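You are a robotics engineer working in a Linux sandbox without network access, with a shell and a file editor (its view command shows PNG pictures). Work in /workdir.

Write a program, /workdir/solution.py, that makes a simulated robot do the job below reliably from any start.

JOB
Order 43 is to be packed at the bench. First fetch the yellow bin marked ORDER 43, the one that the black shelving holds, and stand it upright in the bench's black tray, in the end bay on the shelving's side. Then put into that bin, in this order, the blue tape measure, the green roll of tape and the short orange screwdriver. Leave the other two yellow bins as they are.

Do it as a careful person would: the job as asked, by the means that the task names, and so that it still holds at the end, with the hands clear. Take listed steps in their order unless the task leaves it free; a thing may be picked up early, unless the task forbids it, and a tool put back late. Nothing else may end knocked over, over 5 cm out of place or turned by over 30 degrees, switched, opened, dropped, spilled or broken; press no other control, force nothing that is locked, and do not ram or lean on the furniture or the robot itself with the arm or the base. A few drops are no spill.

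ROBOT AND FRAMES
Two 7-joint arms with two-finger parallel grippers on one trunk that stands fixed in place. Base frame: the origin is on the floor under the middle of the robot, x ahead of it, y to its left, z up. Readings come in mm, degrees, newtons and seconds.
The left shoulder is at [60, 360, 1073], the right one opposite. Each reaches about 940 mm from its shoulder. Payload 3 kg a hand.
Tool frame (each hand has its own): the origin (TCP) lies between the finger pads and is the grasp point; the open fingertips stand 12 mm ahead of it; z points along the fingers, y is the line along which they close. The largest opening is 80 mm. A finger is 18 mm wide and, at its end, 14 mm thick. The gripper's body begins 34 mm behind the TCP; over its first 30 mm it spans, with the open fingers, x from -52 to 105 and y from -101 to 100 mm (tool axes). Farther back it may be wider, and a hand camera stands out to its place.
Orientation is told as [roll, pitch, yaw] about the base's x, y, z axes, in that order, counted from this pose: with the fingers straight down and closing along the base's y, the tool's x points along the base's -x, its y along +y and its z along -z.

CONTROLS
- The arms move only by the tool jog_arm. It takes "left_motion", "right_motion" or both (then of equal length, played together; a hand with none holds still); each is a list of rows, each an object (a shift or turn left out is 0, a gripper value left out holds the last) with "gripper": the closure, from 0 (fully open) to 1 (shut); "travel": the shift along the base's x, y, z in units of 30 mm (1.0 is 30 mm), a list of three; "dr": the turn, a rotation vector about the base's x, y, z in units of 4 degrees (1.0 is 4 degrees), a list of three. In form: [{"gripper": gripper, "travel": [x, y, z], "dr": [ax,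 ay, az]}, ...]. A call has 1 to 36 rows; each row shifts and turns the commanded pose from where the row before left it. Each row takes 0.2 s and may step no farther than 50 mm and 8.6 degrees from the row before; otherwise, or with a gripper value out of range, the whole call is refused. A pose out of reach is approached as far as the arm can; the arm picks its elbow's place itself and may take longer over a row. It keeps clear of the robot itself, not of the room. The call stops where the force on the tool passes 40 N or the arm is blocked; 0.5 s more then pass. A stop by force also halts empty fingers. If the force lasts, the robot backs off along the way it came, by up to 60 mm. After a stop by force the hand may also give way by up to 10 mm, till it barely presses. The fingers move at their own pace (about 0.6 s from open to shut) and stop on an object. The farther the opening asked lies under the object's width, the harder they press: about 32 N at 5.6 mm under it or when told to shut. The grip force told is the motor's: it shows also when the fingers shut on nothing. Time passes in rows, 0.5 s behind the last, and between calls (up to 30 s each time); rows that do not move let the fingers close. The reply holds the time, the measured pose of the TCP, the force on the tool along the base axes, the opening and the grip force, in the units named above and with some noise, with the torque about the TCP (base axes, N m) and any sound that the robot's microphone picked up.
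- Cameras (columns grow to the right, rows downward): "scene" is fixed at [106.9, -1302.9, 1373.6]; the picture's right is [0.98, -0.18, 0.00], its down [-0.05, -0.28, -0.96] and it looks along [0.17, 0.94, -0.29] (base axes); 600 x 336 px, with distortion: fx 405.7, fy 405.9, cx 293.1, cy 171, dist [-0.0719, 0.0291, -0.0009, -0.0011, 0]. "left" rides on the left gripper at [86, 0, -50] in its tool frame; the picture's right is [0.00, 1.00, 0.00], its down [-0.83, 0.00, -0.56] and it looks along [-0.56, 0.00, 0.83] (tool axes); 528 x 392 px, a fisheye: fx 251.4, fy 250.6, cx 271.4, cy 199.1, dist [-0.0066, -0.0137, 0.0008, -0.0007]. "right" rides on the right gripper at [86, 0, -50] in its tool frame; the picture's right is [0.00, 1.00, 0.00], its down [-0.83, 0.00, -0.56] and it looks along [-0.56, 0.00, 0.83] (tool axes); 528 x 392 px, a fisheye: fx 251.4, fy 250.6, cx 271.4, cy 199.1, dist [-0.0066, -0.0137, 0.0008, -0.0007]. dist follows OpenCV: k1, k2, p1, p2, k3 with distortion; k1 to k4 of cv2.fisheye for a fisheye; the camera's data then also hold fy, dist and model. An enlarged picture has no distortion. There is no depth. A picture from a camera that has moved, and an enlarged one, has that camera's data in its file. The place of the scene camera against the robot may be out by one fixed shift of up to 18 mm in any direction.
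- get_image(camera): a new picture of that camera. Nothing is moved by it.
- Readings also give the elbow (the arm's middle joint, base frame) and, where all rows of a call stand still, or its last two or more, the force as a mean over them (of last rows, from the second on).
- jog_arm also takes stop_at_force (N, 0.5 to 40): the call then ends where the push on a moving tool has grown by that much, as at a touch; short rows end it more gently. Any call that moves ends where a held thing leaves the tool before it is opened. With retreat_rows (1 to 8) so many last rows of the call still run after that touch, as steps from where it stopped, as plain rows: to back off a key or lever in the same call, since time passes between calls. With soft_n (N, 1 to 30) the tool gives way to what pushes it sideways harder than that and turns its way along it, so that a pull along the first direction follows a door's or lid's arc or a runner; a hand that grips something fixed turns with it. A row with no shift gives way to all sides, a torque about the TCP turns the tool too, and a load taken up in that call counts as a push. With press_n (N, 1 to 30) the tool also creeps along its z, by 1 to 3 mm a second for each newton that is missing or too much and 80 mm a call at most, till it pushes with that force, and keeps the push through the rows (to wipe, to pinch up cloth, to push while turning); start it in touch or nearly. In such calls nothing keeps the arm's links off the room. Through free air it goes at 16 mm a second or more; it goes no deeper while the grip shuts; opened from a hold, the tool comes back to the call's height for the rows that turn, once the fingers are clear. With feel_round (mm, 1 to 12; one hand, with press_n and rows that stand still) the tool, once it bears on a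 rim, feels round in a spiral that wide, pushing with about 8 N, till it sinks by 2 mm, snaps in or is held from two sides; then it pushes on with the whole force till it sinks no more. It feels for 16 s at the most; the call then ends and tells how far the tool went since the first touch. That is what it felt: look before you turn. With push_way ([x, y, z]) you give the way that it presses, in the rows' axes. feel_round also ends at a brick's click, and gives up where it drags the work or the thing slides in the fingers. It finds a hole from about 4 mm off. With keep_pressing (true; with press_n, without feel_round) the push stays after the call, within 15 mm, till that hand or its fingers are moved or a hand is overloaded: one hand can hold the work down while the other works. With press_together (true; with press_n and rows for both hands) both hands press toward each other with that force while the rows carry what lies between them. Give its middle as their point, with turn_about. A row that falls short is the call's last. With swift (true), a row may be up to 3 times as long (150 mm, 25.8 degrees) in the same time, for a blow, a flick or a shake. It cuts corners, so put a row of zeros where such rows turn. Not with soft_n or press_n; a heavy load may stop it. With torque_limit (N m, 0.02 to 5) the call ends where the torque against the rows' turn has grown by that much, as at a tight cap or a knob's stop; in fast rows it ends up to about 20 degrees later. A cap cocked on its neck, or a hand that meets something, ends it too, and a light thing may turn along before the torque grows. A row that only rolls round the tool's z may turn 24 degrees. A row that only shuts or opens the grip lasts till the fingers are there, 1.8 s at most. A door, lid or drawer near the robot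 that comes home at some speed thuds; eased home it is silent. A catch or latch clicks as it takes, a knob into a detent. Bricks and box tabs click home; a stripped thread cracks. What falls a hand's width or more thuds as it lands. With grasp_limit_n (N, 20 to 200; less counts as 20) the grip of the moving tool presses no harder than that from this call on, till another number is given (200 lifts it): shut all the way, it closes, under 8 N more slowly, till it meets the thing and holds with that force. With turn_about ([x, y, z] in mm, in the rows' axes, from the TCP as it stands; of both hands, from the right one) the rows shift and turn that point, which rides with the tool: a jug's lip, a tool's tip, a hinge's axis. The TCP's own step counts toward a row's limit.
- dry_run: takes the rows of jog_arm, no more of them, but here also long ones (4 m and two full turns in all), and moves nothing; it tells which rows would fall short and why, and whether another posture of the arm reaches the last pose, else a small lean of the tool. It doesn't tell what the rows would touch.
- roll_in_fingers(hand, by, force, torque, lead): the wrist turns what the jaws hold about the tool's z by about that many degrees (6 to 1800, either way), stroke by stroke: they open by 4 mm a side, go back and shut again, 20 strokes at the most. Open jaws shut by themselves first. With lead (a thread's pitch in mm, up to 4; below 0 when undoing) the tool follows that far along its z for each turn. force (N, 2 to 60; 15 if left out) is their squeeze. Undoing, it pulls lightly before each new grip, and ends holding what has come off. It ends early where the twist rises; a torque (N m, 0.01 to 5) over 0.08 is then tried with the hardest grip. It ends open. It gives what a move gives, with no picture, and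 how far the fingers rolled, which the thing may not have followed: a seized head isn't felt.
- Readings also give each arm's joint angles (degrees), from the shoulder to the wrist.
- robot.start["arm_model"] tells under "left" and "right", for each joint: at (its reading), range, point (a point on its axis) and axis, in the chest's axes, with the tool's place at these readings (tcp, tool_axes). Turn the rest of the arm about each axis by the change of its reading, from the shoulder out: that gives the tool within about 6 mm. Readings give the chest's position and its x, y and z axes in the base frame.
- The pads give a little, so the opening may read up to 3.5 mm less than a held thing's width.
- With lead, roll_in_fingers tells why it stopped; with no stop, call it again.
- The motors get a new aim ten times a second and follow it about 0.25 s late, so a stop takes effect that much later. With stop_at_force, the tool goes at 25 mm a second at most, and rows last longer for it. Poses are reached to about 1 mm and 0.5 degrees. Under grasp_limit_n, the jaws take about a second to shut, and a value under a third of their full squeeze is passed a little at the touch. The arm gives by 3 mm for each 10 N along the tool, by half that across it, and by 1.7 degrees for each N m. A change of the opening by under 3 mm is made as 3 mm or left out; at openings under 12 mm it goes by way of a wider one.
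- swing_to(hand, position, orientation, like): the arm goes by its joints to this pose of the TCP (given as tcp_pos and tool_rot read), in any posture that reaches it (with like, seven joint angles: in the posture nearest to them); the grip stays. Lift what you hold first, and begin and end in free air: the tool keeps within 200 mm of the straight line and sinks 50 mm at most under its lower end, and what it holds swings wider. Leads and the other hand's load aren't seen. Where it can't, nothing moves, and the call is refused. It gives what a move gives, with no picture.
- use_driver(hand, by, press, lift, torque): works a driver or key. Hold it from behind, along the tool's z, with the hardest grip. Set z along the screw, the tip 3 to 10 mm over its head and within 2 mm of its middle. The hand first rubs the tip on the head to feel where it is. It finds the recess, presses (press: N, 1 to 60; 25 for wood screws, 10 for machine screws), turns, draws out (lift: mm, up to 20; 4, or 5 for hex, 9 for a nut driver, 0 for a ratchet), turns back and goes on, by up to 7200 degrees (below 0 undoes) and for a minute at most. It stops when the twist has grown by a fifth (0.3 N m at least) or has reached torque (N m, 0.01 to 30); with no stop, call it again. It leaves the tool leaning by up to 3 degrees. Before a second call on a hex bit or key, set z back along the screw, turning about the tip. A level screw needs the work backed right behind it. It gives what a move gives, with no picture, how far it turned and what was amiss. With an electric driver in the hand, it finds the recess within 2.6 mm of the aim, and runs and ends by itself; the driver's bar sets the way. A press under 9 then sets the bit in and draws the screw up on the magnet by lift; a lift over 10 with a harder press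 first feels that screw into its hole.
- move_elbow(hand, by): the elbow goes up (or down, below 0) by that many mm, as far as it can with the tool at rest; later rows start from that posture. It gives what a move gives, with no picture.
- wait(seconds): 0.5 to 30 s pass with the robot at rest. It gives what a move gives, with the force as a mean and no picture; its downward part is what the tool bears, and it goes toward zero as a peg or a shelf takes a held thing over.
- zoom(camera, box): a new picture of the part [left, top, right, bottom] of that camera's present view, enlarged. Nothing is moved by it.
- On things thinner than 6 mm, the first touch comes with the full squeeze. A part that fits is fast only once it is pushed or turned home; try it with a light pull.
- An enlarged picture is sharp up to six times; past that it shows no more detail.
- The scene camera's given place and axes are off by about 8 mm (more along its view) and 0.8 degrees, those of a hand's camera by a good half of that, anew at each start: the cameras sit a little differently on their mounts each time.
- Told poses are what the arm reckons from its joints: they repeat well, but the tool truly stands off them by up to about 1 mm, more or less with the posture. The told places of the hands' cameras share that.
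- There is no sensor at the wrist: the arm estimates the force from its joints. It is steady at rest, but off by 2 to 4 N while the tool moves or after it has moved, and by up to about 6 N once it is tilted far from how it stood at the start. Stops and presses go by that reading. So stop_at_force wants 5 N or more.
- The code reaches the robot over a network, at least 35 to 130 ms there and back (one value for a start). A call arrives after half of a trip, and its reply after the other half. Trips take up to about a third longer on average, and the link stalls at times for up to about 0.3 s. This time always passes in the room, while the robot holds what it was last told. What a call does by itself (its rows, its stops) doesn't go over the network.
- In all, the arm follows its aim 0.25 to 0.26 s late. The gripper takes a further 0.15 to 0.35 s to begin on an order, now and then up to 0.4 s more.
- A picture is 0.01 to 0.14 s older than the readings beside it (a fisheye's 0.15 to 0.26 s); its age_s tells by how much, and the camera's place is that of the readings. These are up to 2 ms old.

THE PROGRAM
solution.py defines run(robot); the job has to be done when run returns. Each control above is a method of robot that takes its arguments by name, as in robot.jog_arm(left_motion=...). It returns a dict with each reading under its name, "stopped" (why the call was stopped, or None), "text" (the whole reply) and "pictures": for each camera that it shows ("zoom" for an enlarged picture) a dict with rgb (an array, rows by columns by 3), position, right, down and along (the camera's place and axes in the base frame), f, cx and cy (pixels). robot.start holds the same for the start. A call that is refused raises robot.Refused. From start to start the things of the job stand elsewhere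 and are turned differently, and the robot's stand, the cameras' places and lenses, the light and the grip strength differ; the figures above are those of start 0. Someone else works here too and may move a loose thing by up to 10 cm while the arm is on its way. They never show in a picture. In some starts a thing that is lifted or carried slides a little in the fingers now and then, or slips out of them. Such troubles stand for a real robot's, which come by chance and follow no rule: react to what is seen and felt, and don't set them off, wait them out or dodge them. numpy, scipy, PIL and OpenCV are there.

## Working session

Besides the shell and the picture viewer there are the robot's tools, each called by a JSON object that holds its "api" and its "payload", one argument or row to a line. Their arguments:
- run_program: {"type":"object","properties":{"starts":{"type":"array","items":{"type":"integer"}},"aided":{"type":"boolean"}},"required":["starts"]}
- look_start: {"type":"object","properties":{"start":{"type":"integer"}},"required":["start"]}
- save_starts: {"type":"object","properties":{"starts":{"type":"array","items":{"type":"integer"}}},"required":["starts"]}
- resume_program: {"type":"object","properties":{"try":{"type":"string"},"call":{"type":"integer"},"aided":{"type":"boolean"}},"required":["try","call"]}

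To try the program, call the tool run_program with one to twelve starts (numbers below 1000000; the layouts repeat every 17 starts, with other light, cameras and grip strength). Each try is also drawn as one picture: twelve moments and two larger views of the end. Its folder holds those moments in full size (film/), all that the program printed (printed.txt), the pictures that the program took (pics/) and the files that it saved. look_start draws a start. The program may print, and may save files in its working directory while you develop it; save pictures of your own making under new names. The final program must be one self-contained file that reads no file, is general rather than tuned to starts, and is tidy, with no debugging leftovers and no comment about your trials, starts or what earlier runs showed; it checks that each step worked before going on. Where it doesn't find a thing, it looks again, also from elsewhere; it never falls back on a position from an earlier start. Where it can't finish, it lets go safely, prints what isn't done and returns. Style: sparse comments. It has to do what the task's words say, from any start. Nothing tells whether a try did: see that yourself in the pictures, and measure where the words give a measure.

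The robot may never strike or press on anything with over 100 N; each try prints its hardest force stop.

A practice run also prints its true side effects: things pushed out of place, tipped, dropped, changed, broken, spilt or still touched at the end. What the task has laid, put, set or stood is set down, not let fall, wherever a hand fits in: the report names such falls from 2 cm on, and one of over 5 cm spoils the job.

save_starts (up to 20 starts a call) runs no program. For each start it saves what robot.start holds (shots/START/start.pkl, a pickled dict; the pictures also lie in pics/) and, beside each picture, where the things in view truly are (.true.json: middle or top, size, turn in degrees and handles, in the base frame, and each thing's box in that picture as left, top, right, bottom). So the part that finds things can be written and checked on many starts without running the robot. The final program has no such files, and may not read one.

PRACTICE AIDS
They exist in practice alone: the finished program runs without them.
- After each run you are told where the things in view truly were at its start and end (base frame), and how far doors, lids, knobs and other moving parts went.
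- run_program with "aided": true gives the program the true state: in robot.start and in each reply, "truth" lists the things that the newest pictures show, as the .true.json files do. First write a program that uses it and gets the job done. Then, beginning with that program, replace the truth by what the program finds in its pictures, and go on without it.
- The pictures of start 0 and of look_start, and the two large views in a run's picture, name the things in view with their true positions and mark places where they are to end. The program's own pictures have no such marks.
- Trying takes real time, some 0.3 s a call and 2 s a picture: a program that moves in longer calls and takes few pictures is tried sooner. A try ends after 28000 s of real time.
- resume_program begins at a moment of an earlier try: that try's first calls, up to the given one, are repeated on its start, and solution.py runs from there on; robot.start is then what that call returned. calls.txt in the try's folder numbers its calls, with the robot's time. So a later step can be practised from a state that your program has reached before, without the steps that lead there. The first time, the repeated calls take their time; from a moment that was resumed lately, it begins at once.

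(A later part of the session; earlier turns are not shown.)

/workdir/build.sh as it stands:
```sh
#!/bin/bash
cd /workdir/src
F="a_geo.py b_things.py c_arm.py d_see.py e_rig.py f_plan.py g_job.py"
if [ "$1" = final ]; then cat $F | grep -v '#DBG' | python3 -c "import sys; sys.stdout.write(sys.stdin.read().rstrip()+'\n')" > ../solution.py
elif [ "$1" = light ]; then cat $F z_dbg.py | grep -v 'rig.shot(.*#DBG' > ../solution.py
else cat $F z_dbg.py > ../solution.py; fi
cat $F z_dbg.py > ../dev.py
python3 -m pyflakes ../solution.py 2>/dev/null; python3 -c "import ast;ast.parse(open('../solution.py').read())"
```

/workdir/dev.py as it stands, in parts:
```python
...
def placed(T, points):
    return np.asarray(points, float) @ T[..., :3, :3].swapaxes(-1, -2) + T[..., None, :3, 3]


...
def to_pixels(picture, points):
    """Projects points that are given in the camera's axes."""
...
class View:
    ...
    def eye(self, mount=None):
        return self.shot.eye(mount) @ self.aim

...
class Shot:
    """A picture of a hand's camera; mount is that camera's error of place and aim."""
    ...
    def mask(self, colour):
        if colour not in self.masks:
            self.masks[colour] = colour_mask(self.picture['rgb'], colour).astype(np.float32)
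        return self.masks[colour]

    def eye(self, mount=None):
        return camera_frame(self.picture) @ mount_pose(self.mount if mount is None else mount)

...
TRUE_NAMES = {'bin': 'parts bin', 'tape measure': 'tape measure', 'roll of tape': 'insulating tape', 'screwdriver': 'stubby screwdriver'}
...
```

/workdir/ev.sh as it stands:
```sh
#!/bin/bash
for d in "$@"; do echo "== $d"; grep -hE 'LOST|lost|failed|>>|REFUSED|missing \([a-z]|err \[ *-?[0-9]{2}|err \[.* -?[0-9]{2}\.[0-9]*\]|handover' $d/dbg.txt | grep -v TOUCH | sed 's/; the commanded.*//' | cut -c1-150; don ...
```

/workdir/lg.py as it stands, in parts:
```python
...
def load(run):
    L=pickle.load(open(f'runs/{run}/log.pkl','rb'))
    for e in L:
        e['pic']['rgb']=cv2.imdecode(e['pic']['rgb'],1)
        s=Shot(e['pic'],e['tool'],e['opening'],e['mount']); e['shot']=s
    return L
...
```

{"api": "resume_program", "payload": {
  "try": "048_start288",
  "call": 175,
  "aided": true
}}

```text
start 288: the program ran to its end; ended at 443 s after 66 calls; force stops 0; side effects: none; picture: runs/050_start288/film.png
truly, at the start (base frame, mm): parts bin middle [170.0, -783.0, 1061.0], turned -179.0 degrees; right tray bay top [483.0, -256.0, 814.0], turned -90.0 degrees; tape measure middle [687.0, -150.0, 859.0], turned 103.0 degrees; yellow bin top [170.0, -769.0, 1002.0], turned -179.0 degrees; insulating tape middle [882.0, 179.0, 835.0], turned 3.0 degrees; stubby screwdriver middle [681.0, -3.0, 842.0], turned 98.0 degrees
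truly, at the end (base frame, mm): parts bin middle [484.0, -253.0, 877.0], turned 90.0 degrees; right tray bay top [483.0, -256.0, 814.0], turned -90.0 degrees; tape measure middle [410.0, -273.0, 851.0], turned 90.0 degrees; yellow bin top [497.0, -253.0, 818.0], turned 90.0 degrees; insulating tape middle [492.0, -277.0, 827.0], turned -121.0 degrees; stubby screwdriver middle [494.0, -261.0, 853.0], turned 89.0 degrees
truly, parts that move: clamp lever turns from 0 (shut) to 75 (open) degrees: 0 at the start, 0 to 0 on the way, 0 at the end; tablet holder slides from 0 (shut) to 60 (open) mm: -0 at the start, -0 to -0 on the way, -0 at the end; tare key slides from 0 (shut) to 2 (open) mm: -0 at the start, -0 to -0 on the way, -0 at the end
Order 43 is packed.
```

```bash
cd /workdir; cat sheet.py | head -30; grep -n 'tape measure' runs/048_start286/dbg.txt | cut -c1-150 | sed -n 1,12p; grep -h 'seen tape measure' runs/048_*/dbg.txt | awk '{for(i=1;i<=NF;i++) if($i=="fit") printf "%s ", $(i+1)}'; cat reg.py | head -40
```

```text
import sys,glob,cv2,numpy as np
d,a,b,cols=sys.argv[1],int(sys.argv[2]),int(sys.argv[3]),int(sys.argv[4]); sc=float(sys.argv[5]) if len(sys.argv)>5 else 1
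fs=[f for f in sorted(glob.glob(d+'/pics/*.png')) if a<=int(f.split('/')[-1].split('_')[0])<=b and 'scene' not in f]
ims=[]
for f in fs:
    im=cv2.resize(cv2.imread(f),None,fx=sc,fy=sc,interpolation=cv2.INTER_AREA); cv2.putText(im,f.split('/')[-1][:-4],(3,14),0,.5,(0,255,255),1); ims.append(im)
while len(ims)%cols: ims.append(ims[0]*0)
cv2.imwrite('pics/a.png',np.vstack([np.hstack(ims[i:i+cols]) for i in range(0,len(ims),cols)]))
14:[97s c53] seen tape measure [757.   -5.9 826. ] 28.1 rest 0 fit 0.47 err [2.  1.1] 0.1 tilt 1
17:[105s c56] seen tape measure [785.1 -11.2 826. ] 55.6 rest 1 fit 0.24 err [30.1 -4.2] 27.6 tilt 1
20:[115s c60] seen tape measure [755.5  -7.5 826. ] 23.3 rest 0 fit 0.38 err [ 0.5 -0.5] -4.7 tilt 1
23:[129s c67] seen tape measure [753.   -6.5 826. ] 27.3 rest 0 fit 0.68 err [-2.   0.5] -0.7 tilt 1
27:[129s c67] pick tape measure right True cost 1.98 [753.   -6.5 871. ] [-152.7   10.     0. ] [  27.1   39.4   -0.1   79.9    0.1   50.6 -180.3]
28:[135s c70] seen tape measure [755.1  -6.  826. ] 27.6 rest 0 fit 0.69 err [0.1 1. ] -0.4 tilt 1
29:[135s c70] pick tape measure right True cost 0.28 [755.1  -6.  871. ] [-152.4   10.     0. ] [  27.2   39.9   -0.3   79.2    0.4   51.  -180.9]
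30:[140s c73] seen tape measure [755.8  -6.5 826. ] 28.4 rest 0 fit 0.73 err [0.8 0.5] 0.4 tilt 1
31:[140s c73] pick tape measure right True cost 0.38 [755.8  -6.5 871. ] [-151.6   10.     0. ] [  27.3   40.    -0.6   79.     0.9   51.  -182. ]
40:[182s c94] in bin tape measure 1 0.14
0.80 0.71 0.69 0.78 0.77 0.74 0.76 0.72 0.79 0.73 0.68 0.77 0.77 0.80 0.75 0.75 0.78 0.58 0.59 0.82 0.69 0.72 0.47 0.24 0.38 0.68 0.69 0.73 0.68 0.64 0.76 0.66 0.71 0.71 0.63 0.65 0.80 0.83 0.85 0.80 0.83 0.73 0.79 0.81 0.78 0.76 0.75 0.78 0.81 # regression of item and bin fits on logged shots: python3 reg.py module runs...
import sys,importlib,glob,pickle,cv2,numpy as np
from multiprocessing import Pool
M=importlib.import_module(sys.argv[1])
def one(d):
    cv2.setNumThreads(1); run=d.split('/')[1]; out=[]
    n=int(run.split('start')[1]); 
    try: st=pickle.load(open(f'shots/{n}/start.pkl','rb'))
    except FileNotFoundError: st=None
    for e in pickle.load(open(d,'rb')):
        if not e['tag'].startswith('seen'): continue
        it=[i for i in (*M.ITEMS,M.BIN) if e['tag']=='seen '+i.name][0]
        t=[t for t in e['truth'] or [] if t['name']==M.TRUE_NAMES[it.name] and not (it is M.BIN and abs(t['yaw']+90)<5 and t['centre'][1]>-150)]
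        if not t: continue
        t=t[0]; rgb=cv2.imdecode(e['pic']['rgb'],1)
        if int(run[:3])<21: rgb=np.minimum(rgb*M.white_balance(st['pictures'][e['hand']]['rgb']),255)
        sh=M.Shot(dict(e['pic'],rgb=rgb),e['tool'],e['opening'],e['mount']); sh.in_front=e['in_front']
        cell=M.Cell(None); cell.bay=e['bay']; c=np.array(t['centre'])
        if it is M.BIN:
            if e['n']%3: continue
            f=[M.locate(it,sh,c+[40,-30,0],e['extra'][0][2,3],170,beside=[(T,M.BIN.pieces) for T in e['bins']])]
        else:
            pl=sh.patches(it.colour,cell.bay,np.arange(-160,560,3),np.arange(-130,680,3),M.DECK+25)
            f=[M.locate(it,sh,p,cell.floor_under(p),30) for p in pl[:4]]
        s,r,fit=max(f,key=lambda r:r[2],default=(M.pose(),0,0))
        yaw=M.wrapped(M.heading(s)-t['yaw']-90*(it is M.BIN))*(it is not M.ROLL)
        out.append((it.name,run,e['n'],np.linalg.norm(s[:2,3]-c[:2]),abs(yaw),fit,r,np.linalg.norm(sh.eye()[:3,3]-c),t['tilt']))
    return out
R=sum(Pool(2).map(one,sorted(sum((glob.glob(f'runs/{p}*/log.pkl') for p in sys.argv[2:]),[]))),[])
for it in (*M.ITEMS,M.BIN):
    a=np.array([r[3:6] for r in R if r[0]==it.name]); print(it.name,len(a),'err',np.percentile(a[:,0],[50,90,99]),'yaw',np.percentile(a[:,1],[50,90,99]),'fit',np.percentile(a[:,2]*100,[0,5,50]))
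for r in R:
    if r[3]>7 or r[4]>8 or r[5]<.5: print('  ',r[:3],np.round(r[3:],2).tolist())
```

```bash
cd /workdir; cat > t30.py <<'EOF'
import sys,pickle,cv2,numpy as np, dev as M
log=pickle.load(open(sys.argv[1]+'/log.pkl','rb')); it=[i for i in M.ITEMS if sys.argv[2] in i.name][0]; rows=[]
for e in log:
    if e['tag']!='seen '+it.name or e['n'] not in map(int,sys.argv[3:]): continue
    rgb=cv2.imdecode(e['pic']['rgb'],1); t=[t for t in e['truth'] if t['name']==M.TRUE_NAMES[it.name]][0]
    sh=M.Shot(dict(e['pic'],rgb=rgb),e['tool'],e['opening'],e['mount'])
    u,v=M.to_pixels(sh.picture,M.placed(np.linalg.inv(sh.eye()),[t['centre']])); u,v=int(u[0]),int(v[0]); r=45
    pad=lambda a:cv2.copyMakeBorder(a,r,r,r,r,0)[v:v+2*r,u:u+2*r]
    a=pad(rgb)[...,::-1]; m=np.uint8(pad(sh.mask(it.colour))*255)[...,None].repeat(3,2)
    rows.append(cv2.resize(np.vstack([a,m]),None,fx=2.4,fy=2.4,interpolation=cv2.INTER_NEAREST))
cv2.imwrite('pics/a.png',np.hstack(rows))
EOF
python3 t30.py runs/048_start286 measure 53 56 60 67 70
```

```text
(no output)
```

View /workdir/pics/a.png

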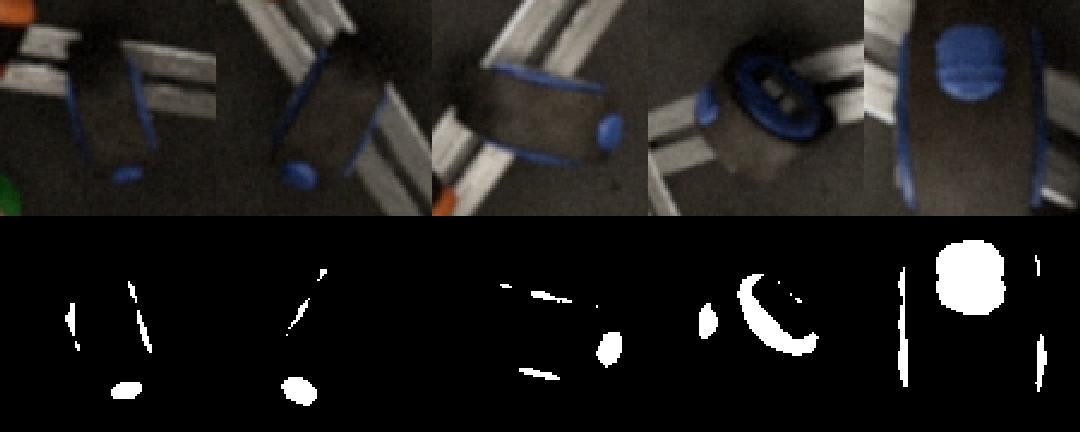

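```bash
cd /workdir; ./build.sh light
```

```text
(no output)
```

{"api": "run_program", "payload": {
  "starts": [292,293,294,295,296,297,298,299,300,301,302,303],
  "aided": true
}}

```text
start 292: the program ran to its end; ended at 340 s after 173 calls; force stops 0; side effects: none; picture: runs/051_start292/film.png
truly, at the start (base frame, mm): parts bin middle [120.0, -833.0, 1061.0], turned -179.0 degrees; right tray bay top [433.0, -306.0, 814.0], turned -90.0 degrees; tape measure middle [812.0, 28.0, 859.0], turned 2.0 degrees; yellow bin top [120.0, -819.0, 1002.0], turned -179.0 degrees; insulating tape middle [803.0, -66.0, 835.0], turned 115.0 degrees; stubby screwdriver middle [864.0, 145.0, 842.0], turned -135.0 degrees
truly, at the end (base frame, mm): parts bin middle [433.0, -306.0, 877.0], turned 90.0 degrees; right tray bay top [433.0, -306.0, 814.0], turned -90.0 degrees; tape measure middle [360.0, -326.0, 851.0], turned -90.0 degrees; yellow bin top [447.0, -306.0, 818.0], turned 90.0 degrees; insulating tape middle [442.0, -329.0, 827.0], turned 52.0 degrees; stubby screwdriver middle [442.0, -316.0, 849.0], turned 93.0 degrees
truly, parts that move: tare key slides from 0 (shut) to 2 (open) mm: -0 at the start, -0 to -0 on the way, -0 at the end; clamp lever turns from 0 (shut) to 75 (open) degrees: 0 at the start, 0 to 0 on the way, 0 at the end; tablet holder slides from 0 (shut) to 60 (open) mm: -0 at the start, -0 to -0 on the way, -0 at the end
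Order 43 is packed.

start 293: the program ran to its end; ended at 430 s after 234 calls; force stops 0; side effects: none; picture: runs/051_start293/film.png
truly, at the start (base frame, mm): parts bin middle [120.0, -833.0, 1061.0], turned -179.0 degrees; right tray bay top [433.0, -306.0, 814.0], turned -90.0 degrees; tape measure middle [643.0, -29.0, 859.0], turned 28.0 degrees; insulating tape middle [877.0, -63.0, 835.0], turned -63.0 degrees; stubby screwdriver middle [831.0, 67.0, 842.0], turned 41.0 degrees
truly, at the end (base frame, mm): parts bin middle [433.0, -305.0, 877.0], turned 90.0 degrees; right tray bay top [433.0, -306.0, 814.0], turned -90.0 degrees; tape measure middle [358.0, -327.0, 851.0], turned 90.0 degrees; yellow bin top [446.0, -305.0, 818.0], turned 90.0 degrees; insulating tape middle [441.0, -326.0, 827.0], turned -142.0 degrees; stubby screwdriver middle [443.0, -311.0, 852.0], turned 88.0 degrees
truly, parts that move: tare key slides from 0 (shut) to 2 (open) mm: -0 at the start, -0 to -0 on the way, -0 at the end; clamp lever turns from 0 (shut) to 75 (open) degrees: 0 at the start, 0 to 0 on the way, 0 at the end; tablet holder slides from 0 (shut) to 60 (open) mm: -0 at the start, -0 to -0 on the way, -0 at the end
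Order 43 is packed.

start 294: the program ran to its end; ended at 461 s after 251 calls; force stops 0; side effects: none; picture: runs/051_start294/film.png
truly, at the start (base frame, mm): parts bin middle [120.0, -833.0, 1061.0], turned -179.0 degrees; right tray bay top [433.0, -306.0, 814.0], turned -90.0 degrees; tape measure middle [889.0, -129.0, 859.0], turned -168.0 degrees; insulating tape middle [905.0, 129.0, 835.0], turned 24.0 degrees; stubby screwdriver middle [810.0, -50.0, 842.0], turned 81.0 degrees
truly, at the end (base frame, mm): parts bin middle [430.0, -305.0, 877.0], turned 90.0 degrees; right tray bay top [433.0, -306.0, 814.0], turned -90.0 degrees; tape measure middle [370.0, -324.0, 834.0], turned 176.0 degrees; yellow bin top [444.0, -305.0, 818.0], turned 90.0 degrees; insulating tape middle [364.0, -323.0, 859.0], turned -133.0 degrees; stubby screwdriver middle [440.0, -311.0, 834.0], turned 90.0 degrees
truly, parts that move: tare key slides from 0 (shut) to 2 (open) mm: -0 at the start, -0 to -0 on the way, -0 at the end; clamp lever turns from 0 (shut) to 75 (open) degrees: 0 at the start, 0 to 0 on the way, 0 at the end; tablet holder slides from 0 (shut) to 60 (open) mm: -0 at the start, -0 to -0 on the way, -0 at the end; remote power key slides from 0 (shut) to 2 (open) mm: -0 at the start, -0 to -0 on the way, -0 at the end; down key slides from 0 (shut) to 2 (open) mm: -0 at the start, -0 to -0 on the way, -0 at the end; lift key slides from 0 (shut) to 2 (open) mm: -0 at the start, -0 to -0 on the way, -0 at the end; come key slides from 0 (shut) to 2 (open) mm: -0 at the start, -0 to -0 on the way, -0 at the end; go key slides from 0 (shut) to 2 (open) mm: -0 at the start, -0 to -0 on the way, -0 at the end
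Order 43 is packed.

start 295: the program ran to its end; ended at 283 s after 136 calls; force stops 0; side effects: none; picture: runs/051_start295/film.png
truly, at the start (base frame, mm): parts bin middle [120.0, -833.0, 1061.0], turned -179.0 degrees; right tray bay top [433.0, -306.0, 814.0], turned -90.0 degrees; tape measure middle [650.0, -190.0, 859.0], turned -160.0 degrees; yellow bin top [120.0, -819.0, 1002.0], turned -179.0 degrees; insulating tape middle [832.0, -19.0, 835.0], turned 136.0 degrees; stubby screwdriver middle [647.0, -47.0, 842.0], turned -127.0 degrees
truly, at the end (base frame, mm): parts bin middle [431.0, -308.0, 877.0], turned 90.0 degrees; right tray bay top [433.0, -306.0, 814.0], turned -90.0 degrees; tape measure middle [355.0, -328.0, 851.0], turned -89.0 degrees; yellow bin top [444.0, -308.0, 818.0], turned 90.0 degrees; insulating tape middle [438.0, -334.0, 827.0], turned 59.0 degrees; stubby screwdriver middle [438.0, -320.0, 850.0], turned 93.0 degrees; tare key middle [272.0, 550.0, 869.0], slid to -0.0 (shut 0.0, open 2.0)
truly, parts that move: tare key slides from 0 (shut) to 2 (open) mm: -0 at the start, -0 to -0 on the way, -0 at the end; clamp lever turns from 0 (shut) to 75 (open) degrees: 0 at the start, 0 to 0 on the way, 0 at the end; tablet holder slides from 0 (shut) to 60 (open) mm: -0 at the start, -0 to -0 on the way, -0 at the end
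Order 43 is packed.

start 296: the program ran to its end; ended at 395 s after 205 calls; force stops 0; side effects: none; picture: runs/051_start296/film.png
truly, at the start (base frame, mm): parts bin middle [170.0, -783.0, 1061.0], turned -179.0 degrees; right tray bay top [483.0, -256.0, 814.0], turned -90.0 degrees; tape measure middle [681.0, -127.0, 861.0], turned 40.0 degrees; yellow bin top [170.0, -769.0, 1002.0], turned -179.0 degrees; insulating tape middle [725.0, 10.0, 835.0], turned 47.0 degrees; stubby screwdriver middle [911.0, -83.0, 842.0], turned -16.0 degrees
truly, at the end (base frame, mm): parts bin middle [482.0, -258.0, 877.0], turned 90.0 degrees; right tray bay top [483.0, -256.0, 814.0], turned -90.0 degrees; tape measure middle [421.0, -273.0, 834.0], turned 90.0 degrees; yellow bin top [495.0, -258.0, 818.0], turned 90.0 degrees; insulating tape middle [418.0, -281.0, 859.0], turned 15.0 degrees; stubby screwdriver middle [495.0, -271.0, 832.0], turned 84.0 degrees
truly, parts that move: clamp lever turns from 0 (shut) to 75 (open) degrees: 0 at the start, 0 to 0 on the way, 0 at the end; tablet holder slides from 0 (shut) to 60 (open) mm: -0 at the start, -0 to -0 on the way, -0 at the end
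Order 43 is packed.

start 297: the program ran to its end; ended at 405 s after 211 calls; force stops 0; side effects: none; picture: runs/051_start297/film.png
truly, at the start (base frame, mm): parts bin middle [120.0, -833.0, 1061.0], turned -179.0 degrees; right tray bay top [433.0, -306.0, 814.0], turned -90.0 degrees; tape measure middle [801.0, -51.0, 859.0], turned -85.0 degrees; yellow bin top [120.0, -819.0, 1002.0], turned -179.0 degrees; insulating tape middle [667.0, 98.0, 835.0], turned 62.0 degrees; stubby screwdriver middle [870.0, 24.0, 842.0], turned -116.0 degrees
truly, at the end (base frame, mm): parts bin middle [432.0, -306.0, 877.0], turned 90.0 degrees; right tray bay top [433.0, -306.0, 814.0], turned -90.0 degrees; tape measure middle [357.0, -329.0, 851.0], turned 90.0 degrees; yellow bin top [445.0, -306.0, 818.0], turned 90.0 degrees; insulating tape middle [441.0, -333.0, 827.0], turned 103.0 degrees; stubby screwdriver middle [440.0, -319.0, 844.0], turned 87.0 degrees
truly, parts that move: tare key slides from 0 (shut) to 2 (open) mm: -0 at the start, -0 to -0 on the way, -0 at the end; clamp lever turns from 0 (shut) to 75 (open) degrees: 0 at the start, 0 to 0 on the way, 0 at the end; tablet holder slides from 0 (shut) to 60 (open) mm: -0 at the start, -0 to -0 on the way, -0 at the end; remote power key slides from 0 (shut) to 2 (open) mm: -0 at the start, -0 to -0 on the way, -0 at the end
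Order 43 is packed.

start 298: the program ran to its end; ended at 373 s after 188 calls; force stops 0; side effects: none; picture: runs/051_start298/film.png
truly, at the start (base frame, mm): parts bin middle [120.0, -833.0, 1061.0], turned -179.0 degrees; right tray bay top [433.0, -306.0, 814.0], turned -90.0 degrees; tape measure middle [843.0, -157.0, 859.0], turned 104.0 degrees; yellow bin top [120.0, -819.0, 1002.0], turned -179.0 degrees; insulating tape middle [690.0, -61.0, 835.0], turned -9.0 degrees; stubby screwdriver middle [882.0, 35.0, 842.0], turned -110.0 degrees
truly, at the end (base frame, mm): parts bin middle [433.0, -306.0, 877.0], turned 90.0 degrees; right tray bay top [433.0, -306.0, 814.0], turned -90.0 degrees; tape measure middle [358.0, -327.0, 851.0], turned 89.0 degrees; yellow bin top [447.0, -306.0, 818.0], turned 90.0 degrees; insulating tape middle [442.0, -331.0, 827.0], turned -33.0 degrees; stubby screwdriver middle [444.0, -316.0, 852.0], turned 89.0 degrees
truly, parts that move: tare key slides from 0 (shut) to 2 (open) mm: -0 at the start, -0 to -0 on the way, -0 at the end; clamp lever turns from 0 (shut) to 75 (open) degrees: 0 at the start, 0 to 0 on the way, 0 at the end; tablet holder slides from 0 (shut) to 60 (open) mm: -0 at the start, -0 to -0 on the way, -0 at the end
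Order 43 is packed.

start 299: the program ran to its end; ended at 314 s after 151 calls; force stops 0; side effects: none; picture: runs/051_start299/film.png
truly, at the start (base frame, mm): parts bin middle [120.0, -833.0, 1061.0], turned -179.0 degrees; right tray bay top [433.0, -306.0, 814.0], turned -90.0 degrees; tape measure middle [698.0, -236.0, 859.0], turned -84.0 degrees; insulating tape middle [665.0, 45.0, 835.0], turned 119.0 degrees; stubby screwdriver middle [887.0, -19.0, 842.0], turned 58.0 degrees
truly, at the end (base frame, mm): parts bin middle [431.0, -306.0, 877.0], turned 90.0 degrees; right tray bay top [433.0, -306.0, 814.0], turned -90.0 degrees; tape measure middle [355.0, -329.0, 851.0], turned 90.0 degrees; yellow bin top [445.0, -306.0, 818.0], turned 90.0 degrees; insulating tape middle [438.0, -333.0, 827.0], turned 75.0 degrees; stubby screwdriver middle [439.0, -318.0, 851.0], turned 91.0 degrees; tare key middle [272.0, 550.0, 869.0], slid to -0.0 (shut 0.0, open 2.0)
truly, parts that move: tare key slides from 0 (shut) to 2 (open) mm: -0 at the start, -0 to -0 on the way, -0 at the end; clamp lever turns from 0 (shut) to 75 (open) degrees: 0 at the start, 0 to 0 on the way, 0 at the end; tablet holder slides from 0 (shut) to 60 (open) mm: -0 at the start, -0 to -0 on the way, -0 at the end
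Order 43 is packed.

start 300: the program ran to its end; ended at 342 s after 175 calls; force stops 0; side effects: none; picture: runs/051_start300/film.png
truly, at the start (base frame, mm): parts bin middle [120.0, -833.0, 1061.0], turned -179.0 degrees; right tray bay top [433.0, -306.0, 814.0], turned -90.0 degrees; tape measure middle [728.0, -198.0, 859.0], turned -177.0 degrees; yellow bin top [120.0, -819.0, 1002.0], turned -179.0 degrees; insulating tape middle [692.0, 29.0, 835.0], turned 5.0 degrees; stubby screwdriver middle [861.0, 45.0, 842.0], turned 141.0 degrees
truly, at the end (base frame, mm): parts bin middle [432.0, -306.0, 877.0], turned 90.0 degrees; right tray bay top [433.0, -306.0, 814.0], turned -90.0 degrees; tape measure middle [356.0, -324.0, 851.0], turned -89.0 degrees; yellow bin top [445.0, -306.0, 818.0], turned 90.0 degrees; insulating tape middle [440.0, -334.0, 827.0], turned -49.0 degrees; stubby screwdriver middle [441.0, -318.0, 853.0], turned 89.0 degrees
truly, parts that move: tare key slides from 0 (shut) to 2 (open) mm: -0 at the start, -0 to -0 on the way, -0 at the end; clamp lever turns from 0 (shut) to 75 (open) degrees: 0 at the start, 0 to 0 on the way, 0 at the end; tablet holder slides from 0 (shut) to 60 (open) mm: -0 at the start, -0 to -0 on the way, -0 at the end
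Order 43 is packed.

start 301: the program ran to its end; ended at 342 s after 163 calls; force stops 0; side effects: none; picture: runs/051_start301/film.png
truly, at the start (base frame, mm): parts bin middle [120.0, -833.0, 1061.0], turned -179.0 degrees; right tray bay top [433.0, -306.0, 814.0], turned -90.0 degrees; tape measure middle [856.0, -219.0, 859.0], turned 92.0 degrees; yellow bin top [120.0, -819.0, 1002.0], turned -179.0 degrees; insulating tape middle [867.0, 23.0, 835.0], turned -178.0 degrees; stubby screwdriver middle [697.0, -58.0, 842.0], turned 60.0 degrees
truly, at the end (base frame, mm): parts bin middle [432.0, -308.0, 877.0], turned 90.0 degrees; right tray bay top [433.0, -306.0, 814.0], turned -90.0 degrees; tape measure middle [358.0, -331.0, 851.0], turned 91.0 degrees; yellow bin top [446.0, -308.0, 818.0], turned 90.0 degrees; insulating tape middle [441.0, -334.0, 827.0], turned 64.0 degrees; stubby screwdriver middle [440.0, -317.0, 853.0], turned 89.0 degrees; tare key middle [272.0, 550.0, 869.0], slid to -0.0 (shut 0.0, open 2.0)
truly, parts that move: tare key slides from 0 (shut) to 2 (open) mm: -0 at the start, -0 to -0 on the way, -0 at the end; clamp lever turns from 0 (shut) to 75 (open) degrees: 0 at the start, 0 to 0 on the way, 0 at the end; tablet holder slides from 0 (shut) to 60 (open) mm: -0 at the start, -0 to -0 on the way, -0 at the end
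Order 43 is packed.

start 302: the program ran to its end; ended at 495 s after 261 calls; force stops 0; side effects: none; picture: runs/051_start302/film.png
truly, at the start (base frame, mm): parts bin middle [120.0, -783.0, 1061.0], turned -179.0 degrees; right tray bay top [433.0, -256.0, 814.0], turned -90.0 degrees; tape measure middle [709.0, -161.0, 859.0], turned 28.0 degrees; insulating tape middle [839.0, 179.0, 835.0], turned 117.0 degrees; stubby screwdriver middle [898.0, 23.0, 842.0], turned 156.0 degrees
truly, at the end (base frame, mm): parts bin middle [433.0, -258.0, 877.0], turned 90.0 degrees; right tray bay top [433.0, -256.0, 814.0], turned -90.0 degrees; tape measure middle [356.0, -279.0, 851.0], turned 90.0 degrees; yellow bin top [446.0, -258.0, 818.0], turned 90.0 degrees; insulating tape middle [440.0, -283.0, 827.0], turned -125.0 degrees; stubby screwdriver middle [439.0, -271.0, 843.0], turned 90.0 degrees
truly, parts that move: clamp lever turns from 0 (shut) to 75 (open) degrees: 0 at the start, 0 to 0 on the way, 0 at the end; tablet holder slides from 0 (shut) to 60 (open) mm: -0 at the start, -0 to -0 on the way, -0 at the end
Order 43 is packed.

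start 303: the program ran to its end; ended at 315 s after 165 calls; force stops 0; side effects: none; picture: runs/051_start303/film.png
truly, at the start (base frame, mm): parts bin middle [120.0, -833.0, 1061.0], turned -179.0 degrees; right tray bay top [433.0, -306.0, 814.0], turned -90.0 degrees; tape measure middle [755.0, -7.0, 859.0], turned 28.0 degrees; yellow bin top [120.0, -819.0, 1002.0], turned -179.0 degrees; insulating tape middle [868.0, -71.0, 835.0], turned -98.0 degrees; stubby screwdriver middle [747.0, -80.0, 842.0], turned -6.0 degrees
truly, at the end (base frame, mm): parts bin middle [434.0, -306.0, 877.0], turned 90.0 degrees; right tray bay top [433.0, -306.0, 814.0], turned -90.0 degrees; tape measure middle [359.0, -326.0, 851.0], turned -90.0 degrees; yellow bin top [447.0, -306.0, 818.0], turned 90.0 degrees; insulating tape middle [443.0, -329.0, 827.0], turned -149.0 degrees; stubby screwdriver middle [444.0, -315.0, 850.0], turned 87.0 degrees; tare key middle [272.0, 550.0, 869.0], slid to -0.0 (shut 0.0, open 2.0)
truly, parts that move: tare key slides from 0 (shut) to 2 (open) mm: -0 at the start, -0 to -0 on the way, -0 at the end; clamp lever turns from 0 (shut) to 75 (open) degrees: 0 at the start, 0 to 0 on the way, 0 at the end; tablet holder slides from 0 (shut) to 60 (open) mm: -0 at the start, -0 to -0 on the way, -0 at the end
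Order 43 is packed.
```

```bash
cd /workdir; ./ev.sh runs/051_* | grep -v 'handover\|left the tool'; for r in 294 296; do grep -E 'lowered|drop|TOUCH|in bin' runs/051_start$r/dbg.txt | tail -22 | cut -c1-130; echo; done
```

```text
== runs/051_start292
== runs/051_start293
[105s c56] seen tape measure [641.8 -16.8 826. ] 63.7 rest 1 fit 0.32 err [-1.2 12.2] 35.7 tilt 1
[202s c97] LOST [870.9 -62.3 883. ]
[237s c117] LOST [864.5 -55.6 884.5]
[338s c178] LOST [764.  28. 880.]
[375s c201] LOST [ 719.7 -188.8  917.2]
== runs/051_start294
[129s c66] LOST [ 795.5 -141.7  987.4]
[180s c92] LOST [ 607.1 -255.  1007. ]
[336s c181] LOST [775.1  87.8 923.8]
== runs/051_start295
== runs/051_start296
[126s c64] LOST [ 738.1 -135.7  921.3]
[162s c79] LOST [ 756.4 -166.2  924.7]
[314s c157] LOST [788.3 -76.9 905.2]
[339s c173] LOST [ 819.8 -102.   885.5]
== runs/051_start297
[194s c92] LOST [667.1  95.6 872.1]
[301s c151] LOST [803.1  98.2 883.5]
[342s c175] LOST [758.4  56.2 887.4]
== runs/051_start298
== runs/051_start299
== runs/051_start300
== runs/051_start301
== runs/051_start302
[250s c125] LOST [757.3  30.8 889.9]
[350s c177] LOST [819.8   3.6 920.9]
[444s c230] LOST [716.5 -51.9 898.6]
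== runs/051_start303
[205s c106] LOST [ 708.6 -216.3  899.7]
[71s c41] >> jog_arm stopped in row 17 (right hand): TOUCH; 
[75s c41] lowered right above goal [ 0.4  0.2 10.2] expected 10
[186s c96] in bin tape measure 0 0.00
[190s c99] in bin tape measure 0 0.00
[225s c117] drop [[62. 22. 50.]] [90.5 22.5  0. ] -19.26
[238s c121] lowered right above goal [ 0.2 -1.   0.5] expected -19.26
[247s c128] in bin tape measure 1 0.21
[301s c161] >> jog_arm stopped in row 17 (left hand): TOUCH; 
[306s c161] lowered left above goal [-0.8  0.2  2.9] expected 4
[375s c204] drop [[-9. 26. 36.]] [90.4 20.   0. ] -10.80
[383s c208] >> jog_arm stopped in row 6 (right hand): TOUCH; 
[385s c208] lowered right above goal [ 0.5  0.7 14.5] expected -10.80
[390s c212] drop [[60. 22. 44.]] [90.4 15.   0. ] -20.77
[399s c216] >> jog_arm stopped in row 8 (right hand): TOUCH; 
[401s c216] lowered right above goal [ 0.2  0.4 12. ] expected -20.77
[410s c223] in bin roll of tape 1 0.22
[435s c238] drop [[-9. 30. 40.]] [90.4 17.5  0. ] 4.55
[448s c242] lowered right above goal [ 1.   0.1 -0.6] expected 4.55
[458s c249] in bin screwdriver 2 0.32

[70s c41] >> jog_arm stopped in row 17 (right hand): TOUCH; 
[74s c41] lowered right above goal [ 0.3 -0.2 10.7] expected 10
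[203s c99] drop [[62. 12. 48.]] [90.5 10.   0. ] -18.00
[215s c103] lowered right above goal [ 0.  -0.5  0.5] expected -18.00
[224s c110] in bin tape measure 1 0.21
[252s c125] drop [[-9. 26. 36.]] [90.1 20.   0. ] -8.94
[261s c129] >> jog_arm stopped in row 7 (right hand): TOUCH; 
[263s c129] lowered right above goal [ 0.2  0.1 14.4] expected -8.94
[268s c133] drop [[60. 24. 44.]] [90.  12.5  0. ] -19.91
[276s c137] >> jog_arm stopped in row 6 (right hand): TOUCH; 
[278s c137] lowered right above goal [ 0.4  0.4 14.8] expected -19.91
[288s c144] in bin roll of tape 1 0.22
[367s c192] drop [[-9. 32. 40.]] [90.1 17.5  0. ] 4.55
[380s c196] lowered right above goal [ 1.  -1.1  1.3] expected 4.55
[391s c203] in bin screwdriver 2 0.29
```

{"api": "run_program", "payload": {
  "starts": [304,305,306,307,308,309,310,311,312,313,314,315],
  "aided": true
}}

```text
start 304: the program ran to its end; ended at 508 s after 289 calls; force stops 0; side effects: none; picture: runs/052_start304/film.png
truly, at the start (base frame, mm): parts bin middle [120.0, -833.0, 1061.0], turned -179.0 degrees; right tray bay top [433.0, -306.0, 814.0], turned -90.0 degrees; tape measure middle [631.0, -190.0, 861.0], turned -148.0 degrees; yellow bin top [120.0, -819.0, 1002.0], turned -179.0 degrees; insulating tape middle [677.0, -27.0, 835.0], turned -33.0 degrees; stubby screwdriver middle [863.0, -83.0, 842.0], turned 120.0 degrees
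truly, at the end (base frame, mm): parts bin middle [433.0, -307.0, 877.0], turned 90.0 degrees; right tray bay top [433.0, -306.0, 814.0], turned -90.0 degrees; tape measure middle [359.0, -328.0, 851.0], turned -91.0 degrees; yellow bin top [446.0, -307.0, 818.0], turned 90.0 degrees; insulating tape middle [443.0, -333.0, 827.0], turned -69.0 degrees; stubby screwdriver middle [447.0, -320.0, 845.0], turned 83.0 degrees
truly, parts that move: tare key slides from 0 (shut) to 2 (open) mm: -0 at the start, -0 to -0 on the way, -0 at the end; tablet holder slides from 0 (shut) to 60 (open) mm: -0 at the start, -0 to -0 on the way, -0 at the end; clamp lever turns from 0 (shut) to 75 (open) degrees: 0 at the start, 0 to 0 on the way, 0 at the end; remote power key slides from 0 (shut) to 2 (open) mm: -0 at the start, -0 to -0 on the way, -0 at the end; down key slides from 0 (shut) to 2 (open) mm: -0 at the start, -0 to -0 on the way, -0 at the end; lift key slides from 0 (shut) to 2 (open) mm: -0 at the start, -0 to -0 on the way, -0 at the end
Order 43 is packed.

start 305: the program ran to its end; ended at 255 s after 146 calls; force stops 0; side effects: none; picture: runs/052_start305/film.png
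truly, at the start (base frame, mm): parts bin middle [170.0, -783.0, 1061.0], turned -179.0 degrees; right tray bay top [483.0, -256.0, 814.0], turned -90.0 degrees; tape measure middle [687.0, -150.0, 859.0], turned 103.0 degrees; yellow bin top [170.0, -769.0, 1002.0], turned -179.0 degrees; insulating tape middle [882.0, 179.0, 835.0], turned 3.0 degrees; stubby screwdriver middle [681.0, -3.0, 842.0], turned 98.0 degrees
truly, at the end (base frame, mm): parts bin middle [448.0, -257.0, 877.0], turned 96.0 degrees; right tray bay top [483.0, -256.0, 814.0], turned -90.0 degrees; tape measure middle [603.0, -220.0, 830.0], turned -89.0 degrees; yellow bin top [461.0, -256.0, 818.0], turned 96.0 degrees; insulating tape middle [882.0, 179.0, 835.0], turned 3.0 degrees; stubby screwdriver middle [681.0, -3.0, 842.0], turned 98.0 degrees
truly, parts that move: clamp lever turns from 0 (shut) to 75 (open) degrees: 0 at the start, 0 to 0 on the way, 0 at the end; tablet holder slides from 0 (shut) to 60 (open) mm: -0 at the start, -0 to -0 on the way, -0 at the end
Trouble: the tape measure lies where no hand can take it.
Trouble: the tape measure lies where no hand can take it.
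Trouble: the tape measure lies where no hand can take it.
Not in place: bin, tape measure, roll of tape, screwdriver.

start 306: the program ran to its end; ended at 347 s after 193 calls; force stops 0; side effects: none; picture: runs/052_start306/film.png
truly, at the start (base frame, mm): parts bin middle [170.0, -783.0, 1061.0], turned -179.0 degrees; right tray bay top [483.0, -256.0, 814.0], turned -90.0 degrees; tape measure middle [889.0, -117.0, 859.0], turned 85.0 degrees; yellow bin top [170.0, -769.0, 1002.0], turned -179.0 degrees; insulating tape middle [837.0, 17.0, 835.0], turned -8.0 degrees; stubby screwdriver middle [721.0, 172.0, 842.0], turned -127.0 degrees
truly, at the end (base frame, mm): parts bin middle [483.0, -254.0, 877.0], turned 90.0 degrees; right tray bay top [483.0, -256.0, 814.0], turned -90.0 degrees; tape measure middle [410.0, -272.0, 851.0], turned -90.0 degrees; yellow bin top [497.0, -254.0, 818.0], turned 90.0 degrees; insulating tape middle [491.0, -277.0, 827.0], turned -133.0 degrees; stubby screwdriver middle [491.0, -260.0, 853.0], turned 89.0 degrees
truly, parts that move: clamp lever turns from 0 (shut) to 75 (open) degrees: 0 at the start, 0 to 0 on the way, 0 at the end; tablet holder slides from 0 (shut) to 60 (open) mm: -0 at the start, -0 to -0 on the way, -0 at the end
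Order 43 is packed.

start 307: the program ran to its end; ended at 288 s after 159 calls; force stops 0; side effects: none; picture: runs/052_start307/film.png
truly, at the start (base frame, mm): parts bin middle [170.0, -783.0, 1061.0], turned -179.0 degrees; right tray bay top [483.0, -256.0, 814.0], turned -90.0 degrees; tape measure middle [906.0, -148.0, 859.0], turned 177.0 degrees; insulating tape middle [816.0, -205.0, 835.0], turned 103.0 degrees; stubby screwdriver middle [730.0, -87.0, 842.0], turned -109.0 degrees
truly, at the end (base frame, mm): parts bin middle [485.0, -254.0, 877.0], turned 90.0 degrees; right tray bay top [483.0, -256.0, 814.0], turned -90.0 degrees; tape measure middle [412.0, -274.0, 851.0], turned 89.0 degrees; yellow bin top [498.0, -254.0, 818.0], turned 90.0 degrees; insulating tape middle [496.0, -282.0, 827.0], turned -129.0 degrees; stubby screwdriver middle [495.0, -261.0, 854.0], turned 90.0 degrees
truly, parts that move: clamp lever turns from 0 (shut) to 75 (open) degrees: 0 at the start, 0 to 0 on the way, 0 at the end; tablet holder slides from 0 (shut) to 60 (open) mm: -0 at the start, -0 to -0 on the way, -0 at the end
Order 43 is packed.

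start 308: the program ran to its end; ended at 358 s after 195 calls; force stops 0; side effects: none; picture: runs/052_start308/film.png
truly, at the start (base frame, mm): parts bin middle [120.0, -833.0, 1061.0], turned -179.0 degrees; right tray bay top [433.0, -306.0, 814.0], turned -90.0 degrees; tape measure middle [771.0, -76.0, 859.0], turned -138.0 degrees; insulating tape middle [832.0, 111.0, 835.0], turned -86.0 degrees; stubby screwdriver middle [637.0, 53.0, 842.0], turned -7.0 degrees
truly, at the end (base frame, mm): parts bin middle [434.0, -305.0, 877.0], turned 90.0 degrees; right tray bay top [433.0, -306.0, 814.0], turned -90.0 degrees; tape measure middle [360.0, -324.0, 851.0], turned -90.0 degrees; yellow bin top [448.0, -305.0, 818.0], turned 90.0 degrees; insulating tape middle [443.0, -327.0, 827.0], turned 177.0 degrees; stubby screwdriver middle [444.0, -312.0, 850.0], turned 89.0 degrees
truly, parts that move: tare key slides from 0 (shut) to 2 (open) mm: -0 at the start, -0 to -0 on the way, -0 at the end; clamp lever turns from 0 (shut) to 75 (open) degrees: 0 at the start, 0 to 0 on the way, 0 at the end; tablet holder slides from 0 (shut) to 60 (open) mm: -0 at the start, -0 to -0 on the way, -0 at the end
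Order 43 is packed.

start 309: the program ran to its end; ended at 430 s after 257 calls; force stops 0; side effects: none; picture: runs/052_start309/film.png
truly, at the start (base frame, mm): parts bin middle [120.0, -833.0, 1061.0], turned -179.0 degrees; right tray bay top [433.0, -306.0, 814.0], turned -90.0 degrees; tape measure middle [812.0, 28.0, 859.0], turned 2.0 degrees; yellow bin top [120.0, -819.0, 1002.0], turned -179.0 degrees; insulating tape middle [803.0, -66.0, 835.0], turned 115.0 degrees; stubby screwdriver middle [864.0, 145.0, 842.0], turned -135.0 degrees
truly, at the end (base frame, mm): parts bin middle [432.0, -306.0, 877.0], turned 89.0 degrees; right tray bay top [433.0, -306.0, 814.0], turned -90.0 degrees; tape measure middle [370.0, -327.0, 834.0], turned -91.0 degrees; yellow bin top [445.0, -306.0, 818.0], turned 89.0 degrees; insulating tape middle [363.0, -325.0, 859.0], turned 135.0 degrees; stubby screwdriver middle [440.0, -316.0, 834.0], turned 90.0 degrees
truly, parts that move: tare key slides from 0 (shut) to 2 (open) mm: -0 at the start, -0 to -0 on the way, -0 at the end; clamp lever turns from 0 (shut) to 75 (open) degrees: 0 at the start, 0 to 0 on the way, 0 at the end; tablet holder slides from 0 (shut) to 60 (open) mm: -0 at the start, -0 to -0 on the way, -0 at the end
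Order 43 is packed.

start 310: the program ran to its end; ended at 287 s after 163 calls; force stops 0; side effects: none; picture: runs/052_start310/film.png
truly, at the start (base frame, mm): parts bin middle [120.0, -833.0, 1061.0], turned -179.0 degrees; right tray bay top [433.0, -306.0, 814.0], turned -90.0 degrees; tape measure middle [643.0, -29.0, 859.0], turned 28.0 degrees; insulating tape middle [877.0, -63.0, 835.0], turned -63.0 degrees; stubby screwdriver middle [831.0, 67.0, 842.0], turned 41.0 degrees
truly, at the end (base frame, mm): parts bin middle [432.0, -306.0, 877.0], turned 90.0 degrees; right tray bay top [433.0, -306.0, 814.0], turned -90.0 degrees; tape measure middle [357.0, -325.0, 851.0], turned 90.0 degrees; yellow bin top [446.0, -306.0, 818.0], turned 90.0 degrees; insulating tape middle [440.0, -333.0, 827.0], turned -152.0 degrees; stubby screwdriver middle [440.0, -311.0, 853.0], turned 89.0 degrees; tare key middle [273.0, 550.0, 869.0], slid to -0.0 (shut 0.0, open 2.0)
truly, parts that move: tare key slides from 0 (shut) to 2 (open) mm: -0 at the start, -0 to -0 on the way, -0 at the end; clamp lever turns from 0 (shut) to 75 (open) degrees: 0 at the start, 0 to 0 on the way, 0 at the end; tablet holder slides from 0 (shut) to 60 (open) mm: -0 at the start, -0 to -0 on the way, -0 at the end
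Order 43 is packed.

start 311: the program ran to its end; ended at 326 s after 178 calls; force stops 0; side effects: none; picture: runs/052_start311/film.png
truly, at the start (base frame, mm): parts bin middle [120.0, -833.0, 1061.0], turned -179.0 degrees; right tray bay top [433.0, -306.0, 814.0], turned -90.0 degrees; tape measure middle [889.0, -129.0, 859.0], turned -168.0 degrees; yellow bin top [120.0, -819.0, 1002.0], turned -179.0 degrees; insulating tape middle [905.0, 129.0, 835.0], turned 24.0 degrees; stubby screwdriver middle [810.0, -50.0, 842.0], turned 81.0 degrees
truly, at the end (base frame, mm): parts bin middle [434.0, -303.0, 877.0], turned 90.0 degrees; right tray bay top [433.0, -306.0, 814.0], turned -90.0 degrees; tape measure middle [360.0, -322.0, 851.0], turned 90.0 degrees; yellow bin top [447.0, -303.0, 818.0], turned 90.0 degrees; insulating tape middle [444.0, -326.0, 827.0], turned -137.0 degrees; stubby screwdriver middle [443.0, -312.0, 849.0], turned 93.0 degrees
truly, parts that move: tare key slides from 0 (shut) to 2 (open) mm: -0 at the start, -0 to -0 on the way, -0 at the end; clamp lever turns from 0 (shut) to 75 (open) degrees: 0 at the start, 0 to 0 on the way, 0 at the end; tablet holder slides from 0 (shut) to 60 (open) mm: -0 at the start, -0 to -0 on the way, -0 at the end
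Order 43 is packed.

start 312: the program ran to its end; ended at 247 s after 134 calls; force stops 0; side effects: none; picture: runs/052_start312/film.png
truly, at the start (base frame, mm): parts bin middle [120.0, -833.0, 1061.0], turned -179.0 degrees; right tray bay top [433.0, -306.0, 814.0], turned -90.0 degrees; tape measure middle [650.0, -190.0, 859.0], turned -160.0 degrees; yellow bin top [120.0, -819.0, 1002.0], turned -179.0 degrees; insulating tape middle [832.0, -19.0, 835.0], turned 136.0 degrees; stubby screwdriver middle [647.0, -47.0, 842.0], turned -127.0 degrees
truly, at the end (base frame, mm): parts bin middle [433.0, -302.0, 877.0], turned 90.0 degrees; right tray bay top [433.0, -306.0, 814.0], turned -90.0 degrees; tape measure middle [358.0, -322.0, 851.0], turned -90.0 degrees; yellow bin top [446.0, -302.0, 818.0], turned 90.0 degrees; insulating tape middle [441.0, -327.0, 827.0], turned 54.0 degrees; stubby screwdriver middle [442.0, -313.0, 849.0], turned 89.0 degrees; tare key middle [273.0, 550.0, 869.0], slid to -0.0 (shut 0.0, open 2.0)
truly, parts that move: tare key slides from 0 (shut) to 2 (open) mm: -0 at the start, -0 to -0 on the way, -0 at the end; clamp lever turns from 0 (shut) to 75 (open) degrees: 0 at the start, 0 to 0 on the way, 0 at the end; tablet holder slides from 0 (shut) to 60 (open) mm: -0 at the start, -0 to -0 on the way, -0 at the end
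Order 43 is packed.

start 313: the program ran to its end; ended at 274 s after 153 calls; force stops 0; side effects: none; picture: runs/052_start313/film.png
truly, at the start (base frame, mm): parts bin middle [170.0, -783.0, 1061.0], turned -179.0 degrees; right tray bay top [483.0, -256.0, 814.0], turned -90.0 degrees; tape measure middle [681.0, -127.0, 861.0], turned 40.0 degrees; insulating tape middle [725.0, 10.0, 835.0], turned 47.0 degrees; stubby screwdriver middle [911.0, -83.0, 842.0], turned -16.0 degrees
truly, at the end (base frame, mm): parts bin middle [480.0, -256.0, 877.0], turned 90.0 degrees; right tray bay top [483.0, -256.0, 814.0], turned -90.0 degrees; tape measure middle [404.0, -278.0, 851.0], turned 90.0 degrees; yellow bin top [494.0, -256.0, 818.0], turned 90.0 degrees; insulating tape middle [488.0, -284.0, 827.0], turned -8.0 degrees; stubby screwdriver middle [489.0, -264.0, 854.0], turned 89.0 degrees
truly, parts that move: clamp lever turns from 0 (shut) to 75 (open) degrees: 0 at the start, 0 to 0 on the way, 0 at the end; tablet holder slides from 0 (shut) to 60 (open) mm: -0 at the start, -0 to -0 on the way, -0 at the end
Order 43 is packed.

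start 314: the program ran to its end; ended at 392 s after 226 calls; force stops 0; side effects: none; picture: runs/052_start314/film.png
truly, at the start (base frame, mm): parts bin middle [120.0, -833.0, 1061.0], turned -179.0 degrees; right tray bay top [433.0, -306.0, 814.0], turned -90.0 degrees; tape measure middle [801.0, -51.0, 859.0], turned -85.0 degrees; yellow bin top [120.0, -819.0, 1002.0], turned -179.0 degrees; insulating tape middle [667.0, 98.0, 835.0], turned 62.0 degrees; stubby screwdriver middle [870.0, 24.0, 842.0], turned -116.0 degrees
truly, at the end (base frame, mm): parts bin middle [429.0, -306.0, 877.0], turned 90.0 degrees; right tray bay top [433.0, -306.0, 814.0], turned -90.0 degrees; tape measure middle [353.0, -325.0, 851.0], turned -91.0 degrees; yellow bin top [443.0, -306.0, 818.0], turned 90.0 degrees; insulating tape middle [438.0, -329.0, 827.0], turned -1.0 degrees; stubby screwdriver middle [441.0, -316.0, 845.0], turned 84.0 degrees
truly, parts that move: tare key slides from 0 (shut) to 2 (open) mm: -0 at the start, -0 to -0 on the way, -0 at the end; clamp lever turns from 0 (shut) to 75 (open) degrees: 0 at the start, 0 to 0 on the way, 0 at the end; tablet holder slides from 0 (shut) to 60 (open) mm: -0 at the start, -0 to -0 on the way, -0 at the end
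Order 43 is packed.

start 315: the program ran to its end; ended at 331 s after 188 calls; force stops 0; side effects: none; picture: runs/052_start315/film.png
truly, at the start (base frame, mm): parts bin middle [120.0, -833.0, 1061.0], turned -179.0 degrees; right tray bay top [433.0, -306.0, 814.0], turned -90.0 degrees; tape measure middle [843.0, -157.0, 859.0], turned 104.0 degrees; insulating tape middle [690.0, -61.0, 835.0], turned -9.0 degrees; stubby screwdriver middle [882.0, 35.0, 842.0], turned -110.0 degrees
truly, at the end (base frame, mm): parts bin middle [432.0, -307.0, 877.0], turned 90.0 degrees; right tray bay top [433.0, -306.0, 814.0], turned -90.0 degrees; tape measure middle [357.0, -330.0, 851.0], turned 90.0 degrees; yellow bin top [446.0, -307.0, 818.0], turned 90.0 degrees; insulating tape middle [441.0, -334.0, 827.0], turned -46.0 degrees; stubby screwdriver middle [441.0, -317.0, 853.0], turned 90.0 degrees
truly, parts that move: tare key slides from 0 (shut) to 2 (open) mm: -0 at the start, -0 to -0 on the way, -0 at the end; clamp lever turns from 0 (shut) to 75 (open) degrees: 0 at the start, 0 to 0 on the way, 0 at the end; tablet holder slides from 0 (shut) to 60 (open) mm: -0 at the start, -0 to -0 on the way, -0 at the end
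Order 43 is packed.
```

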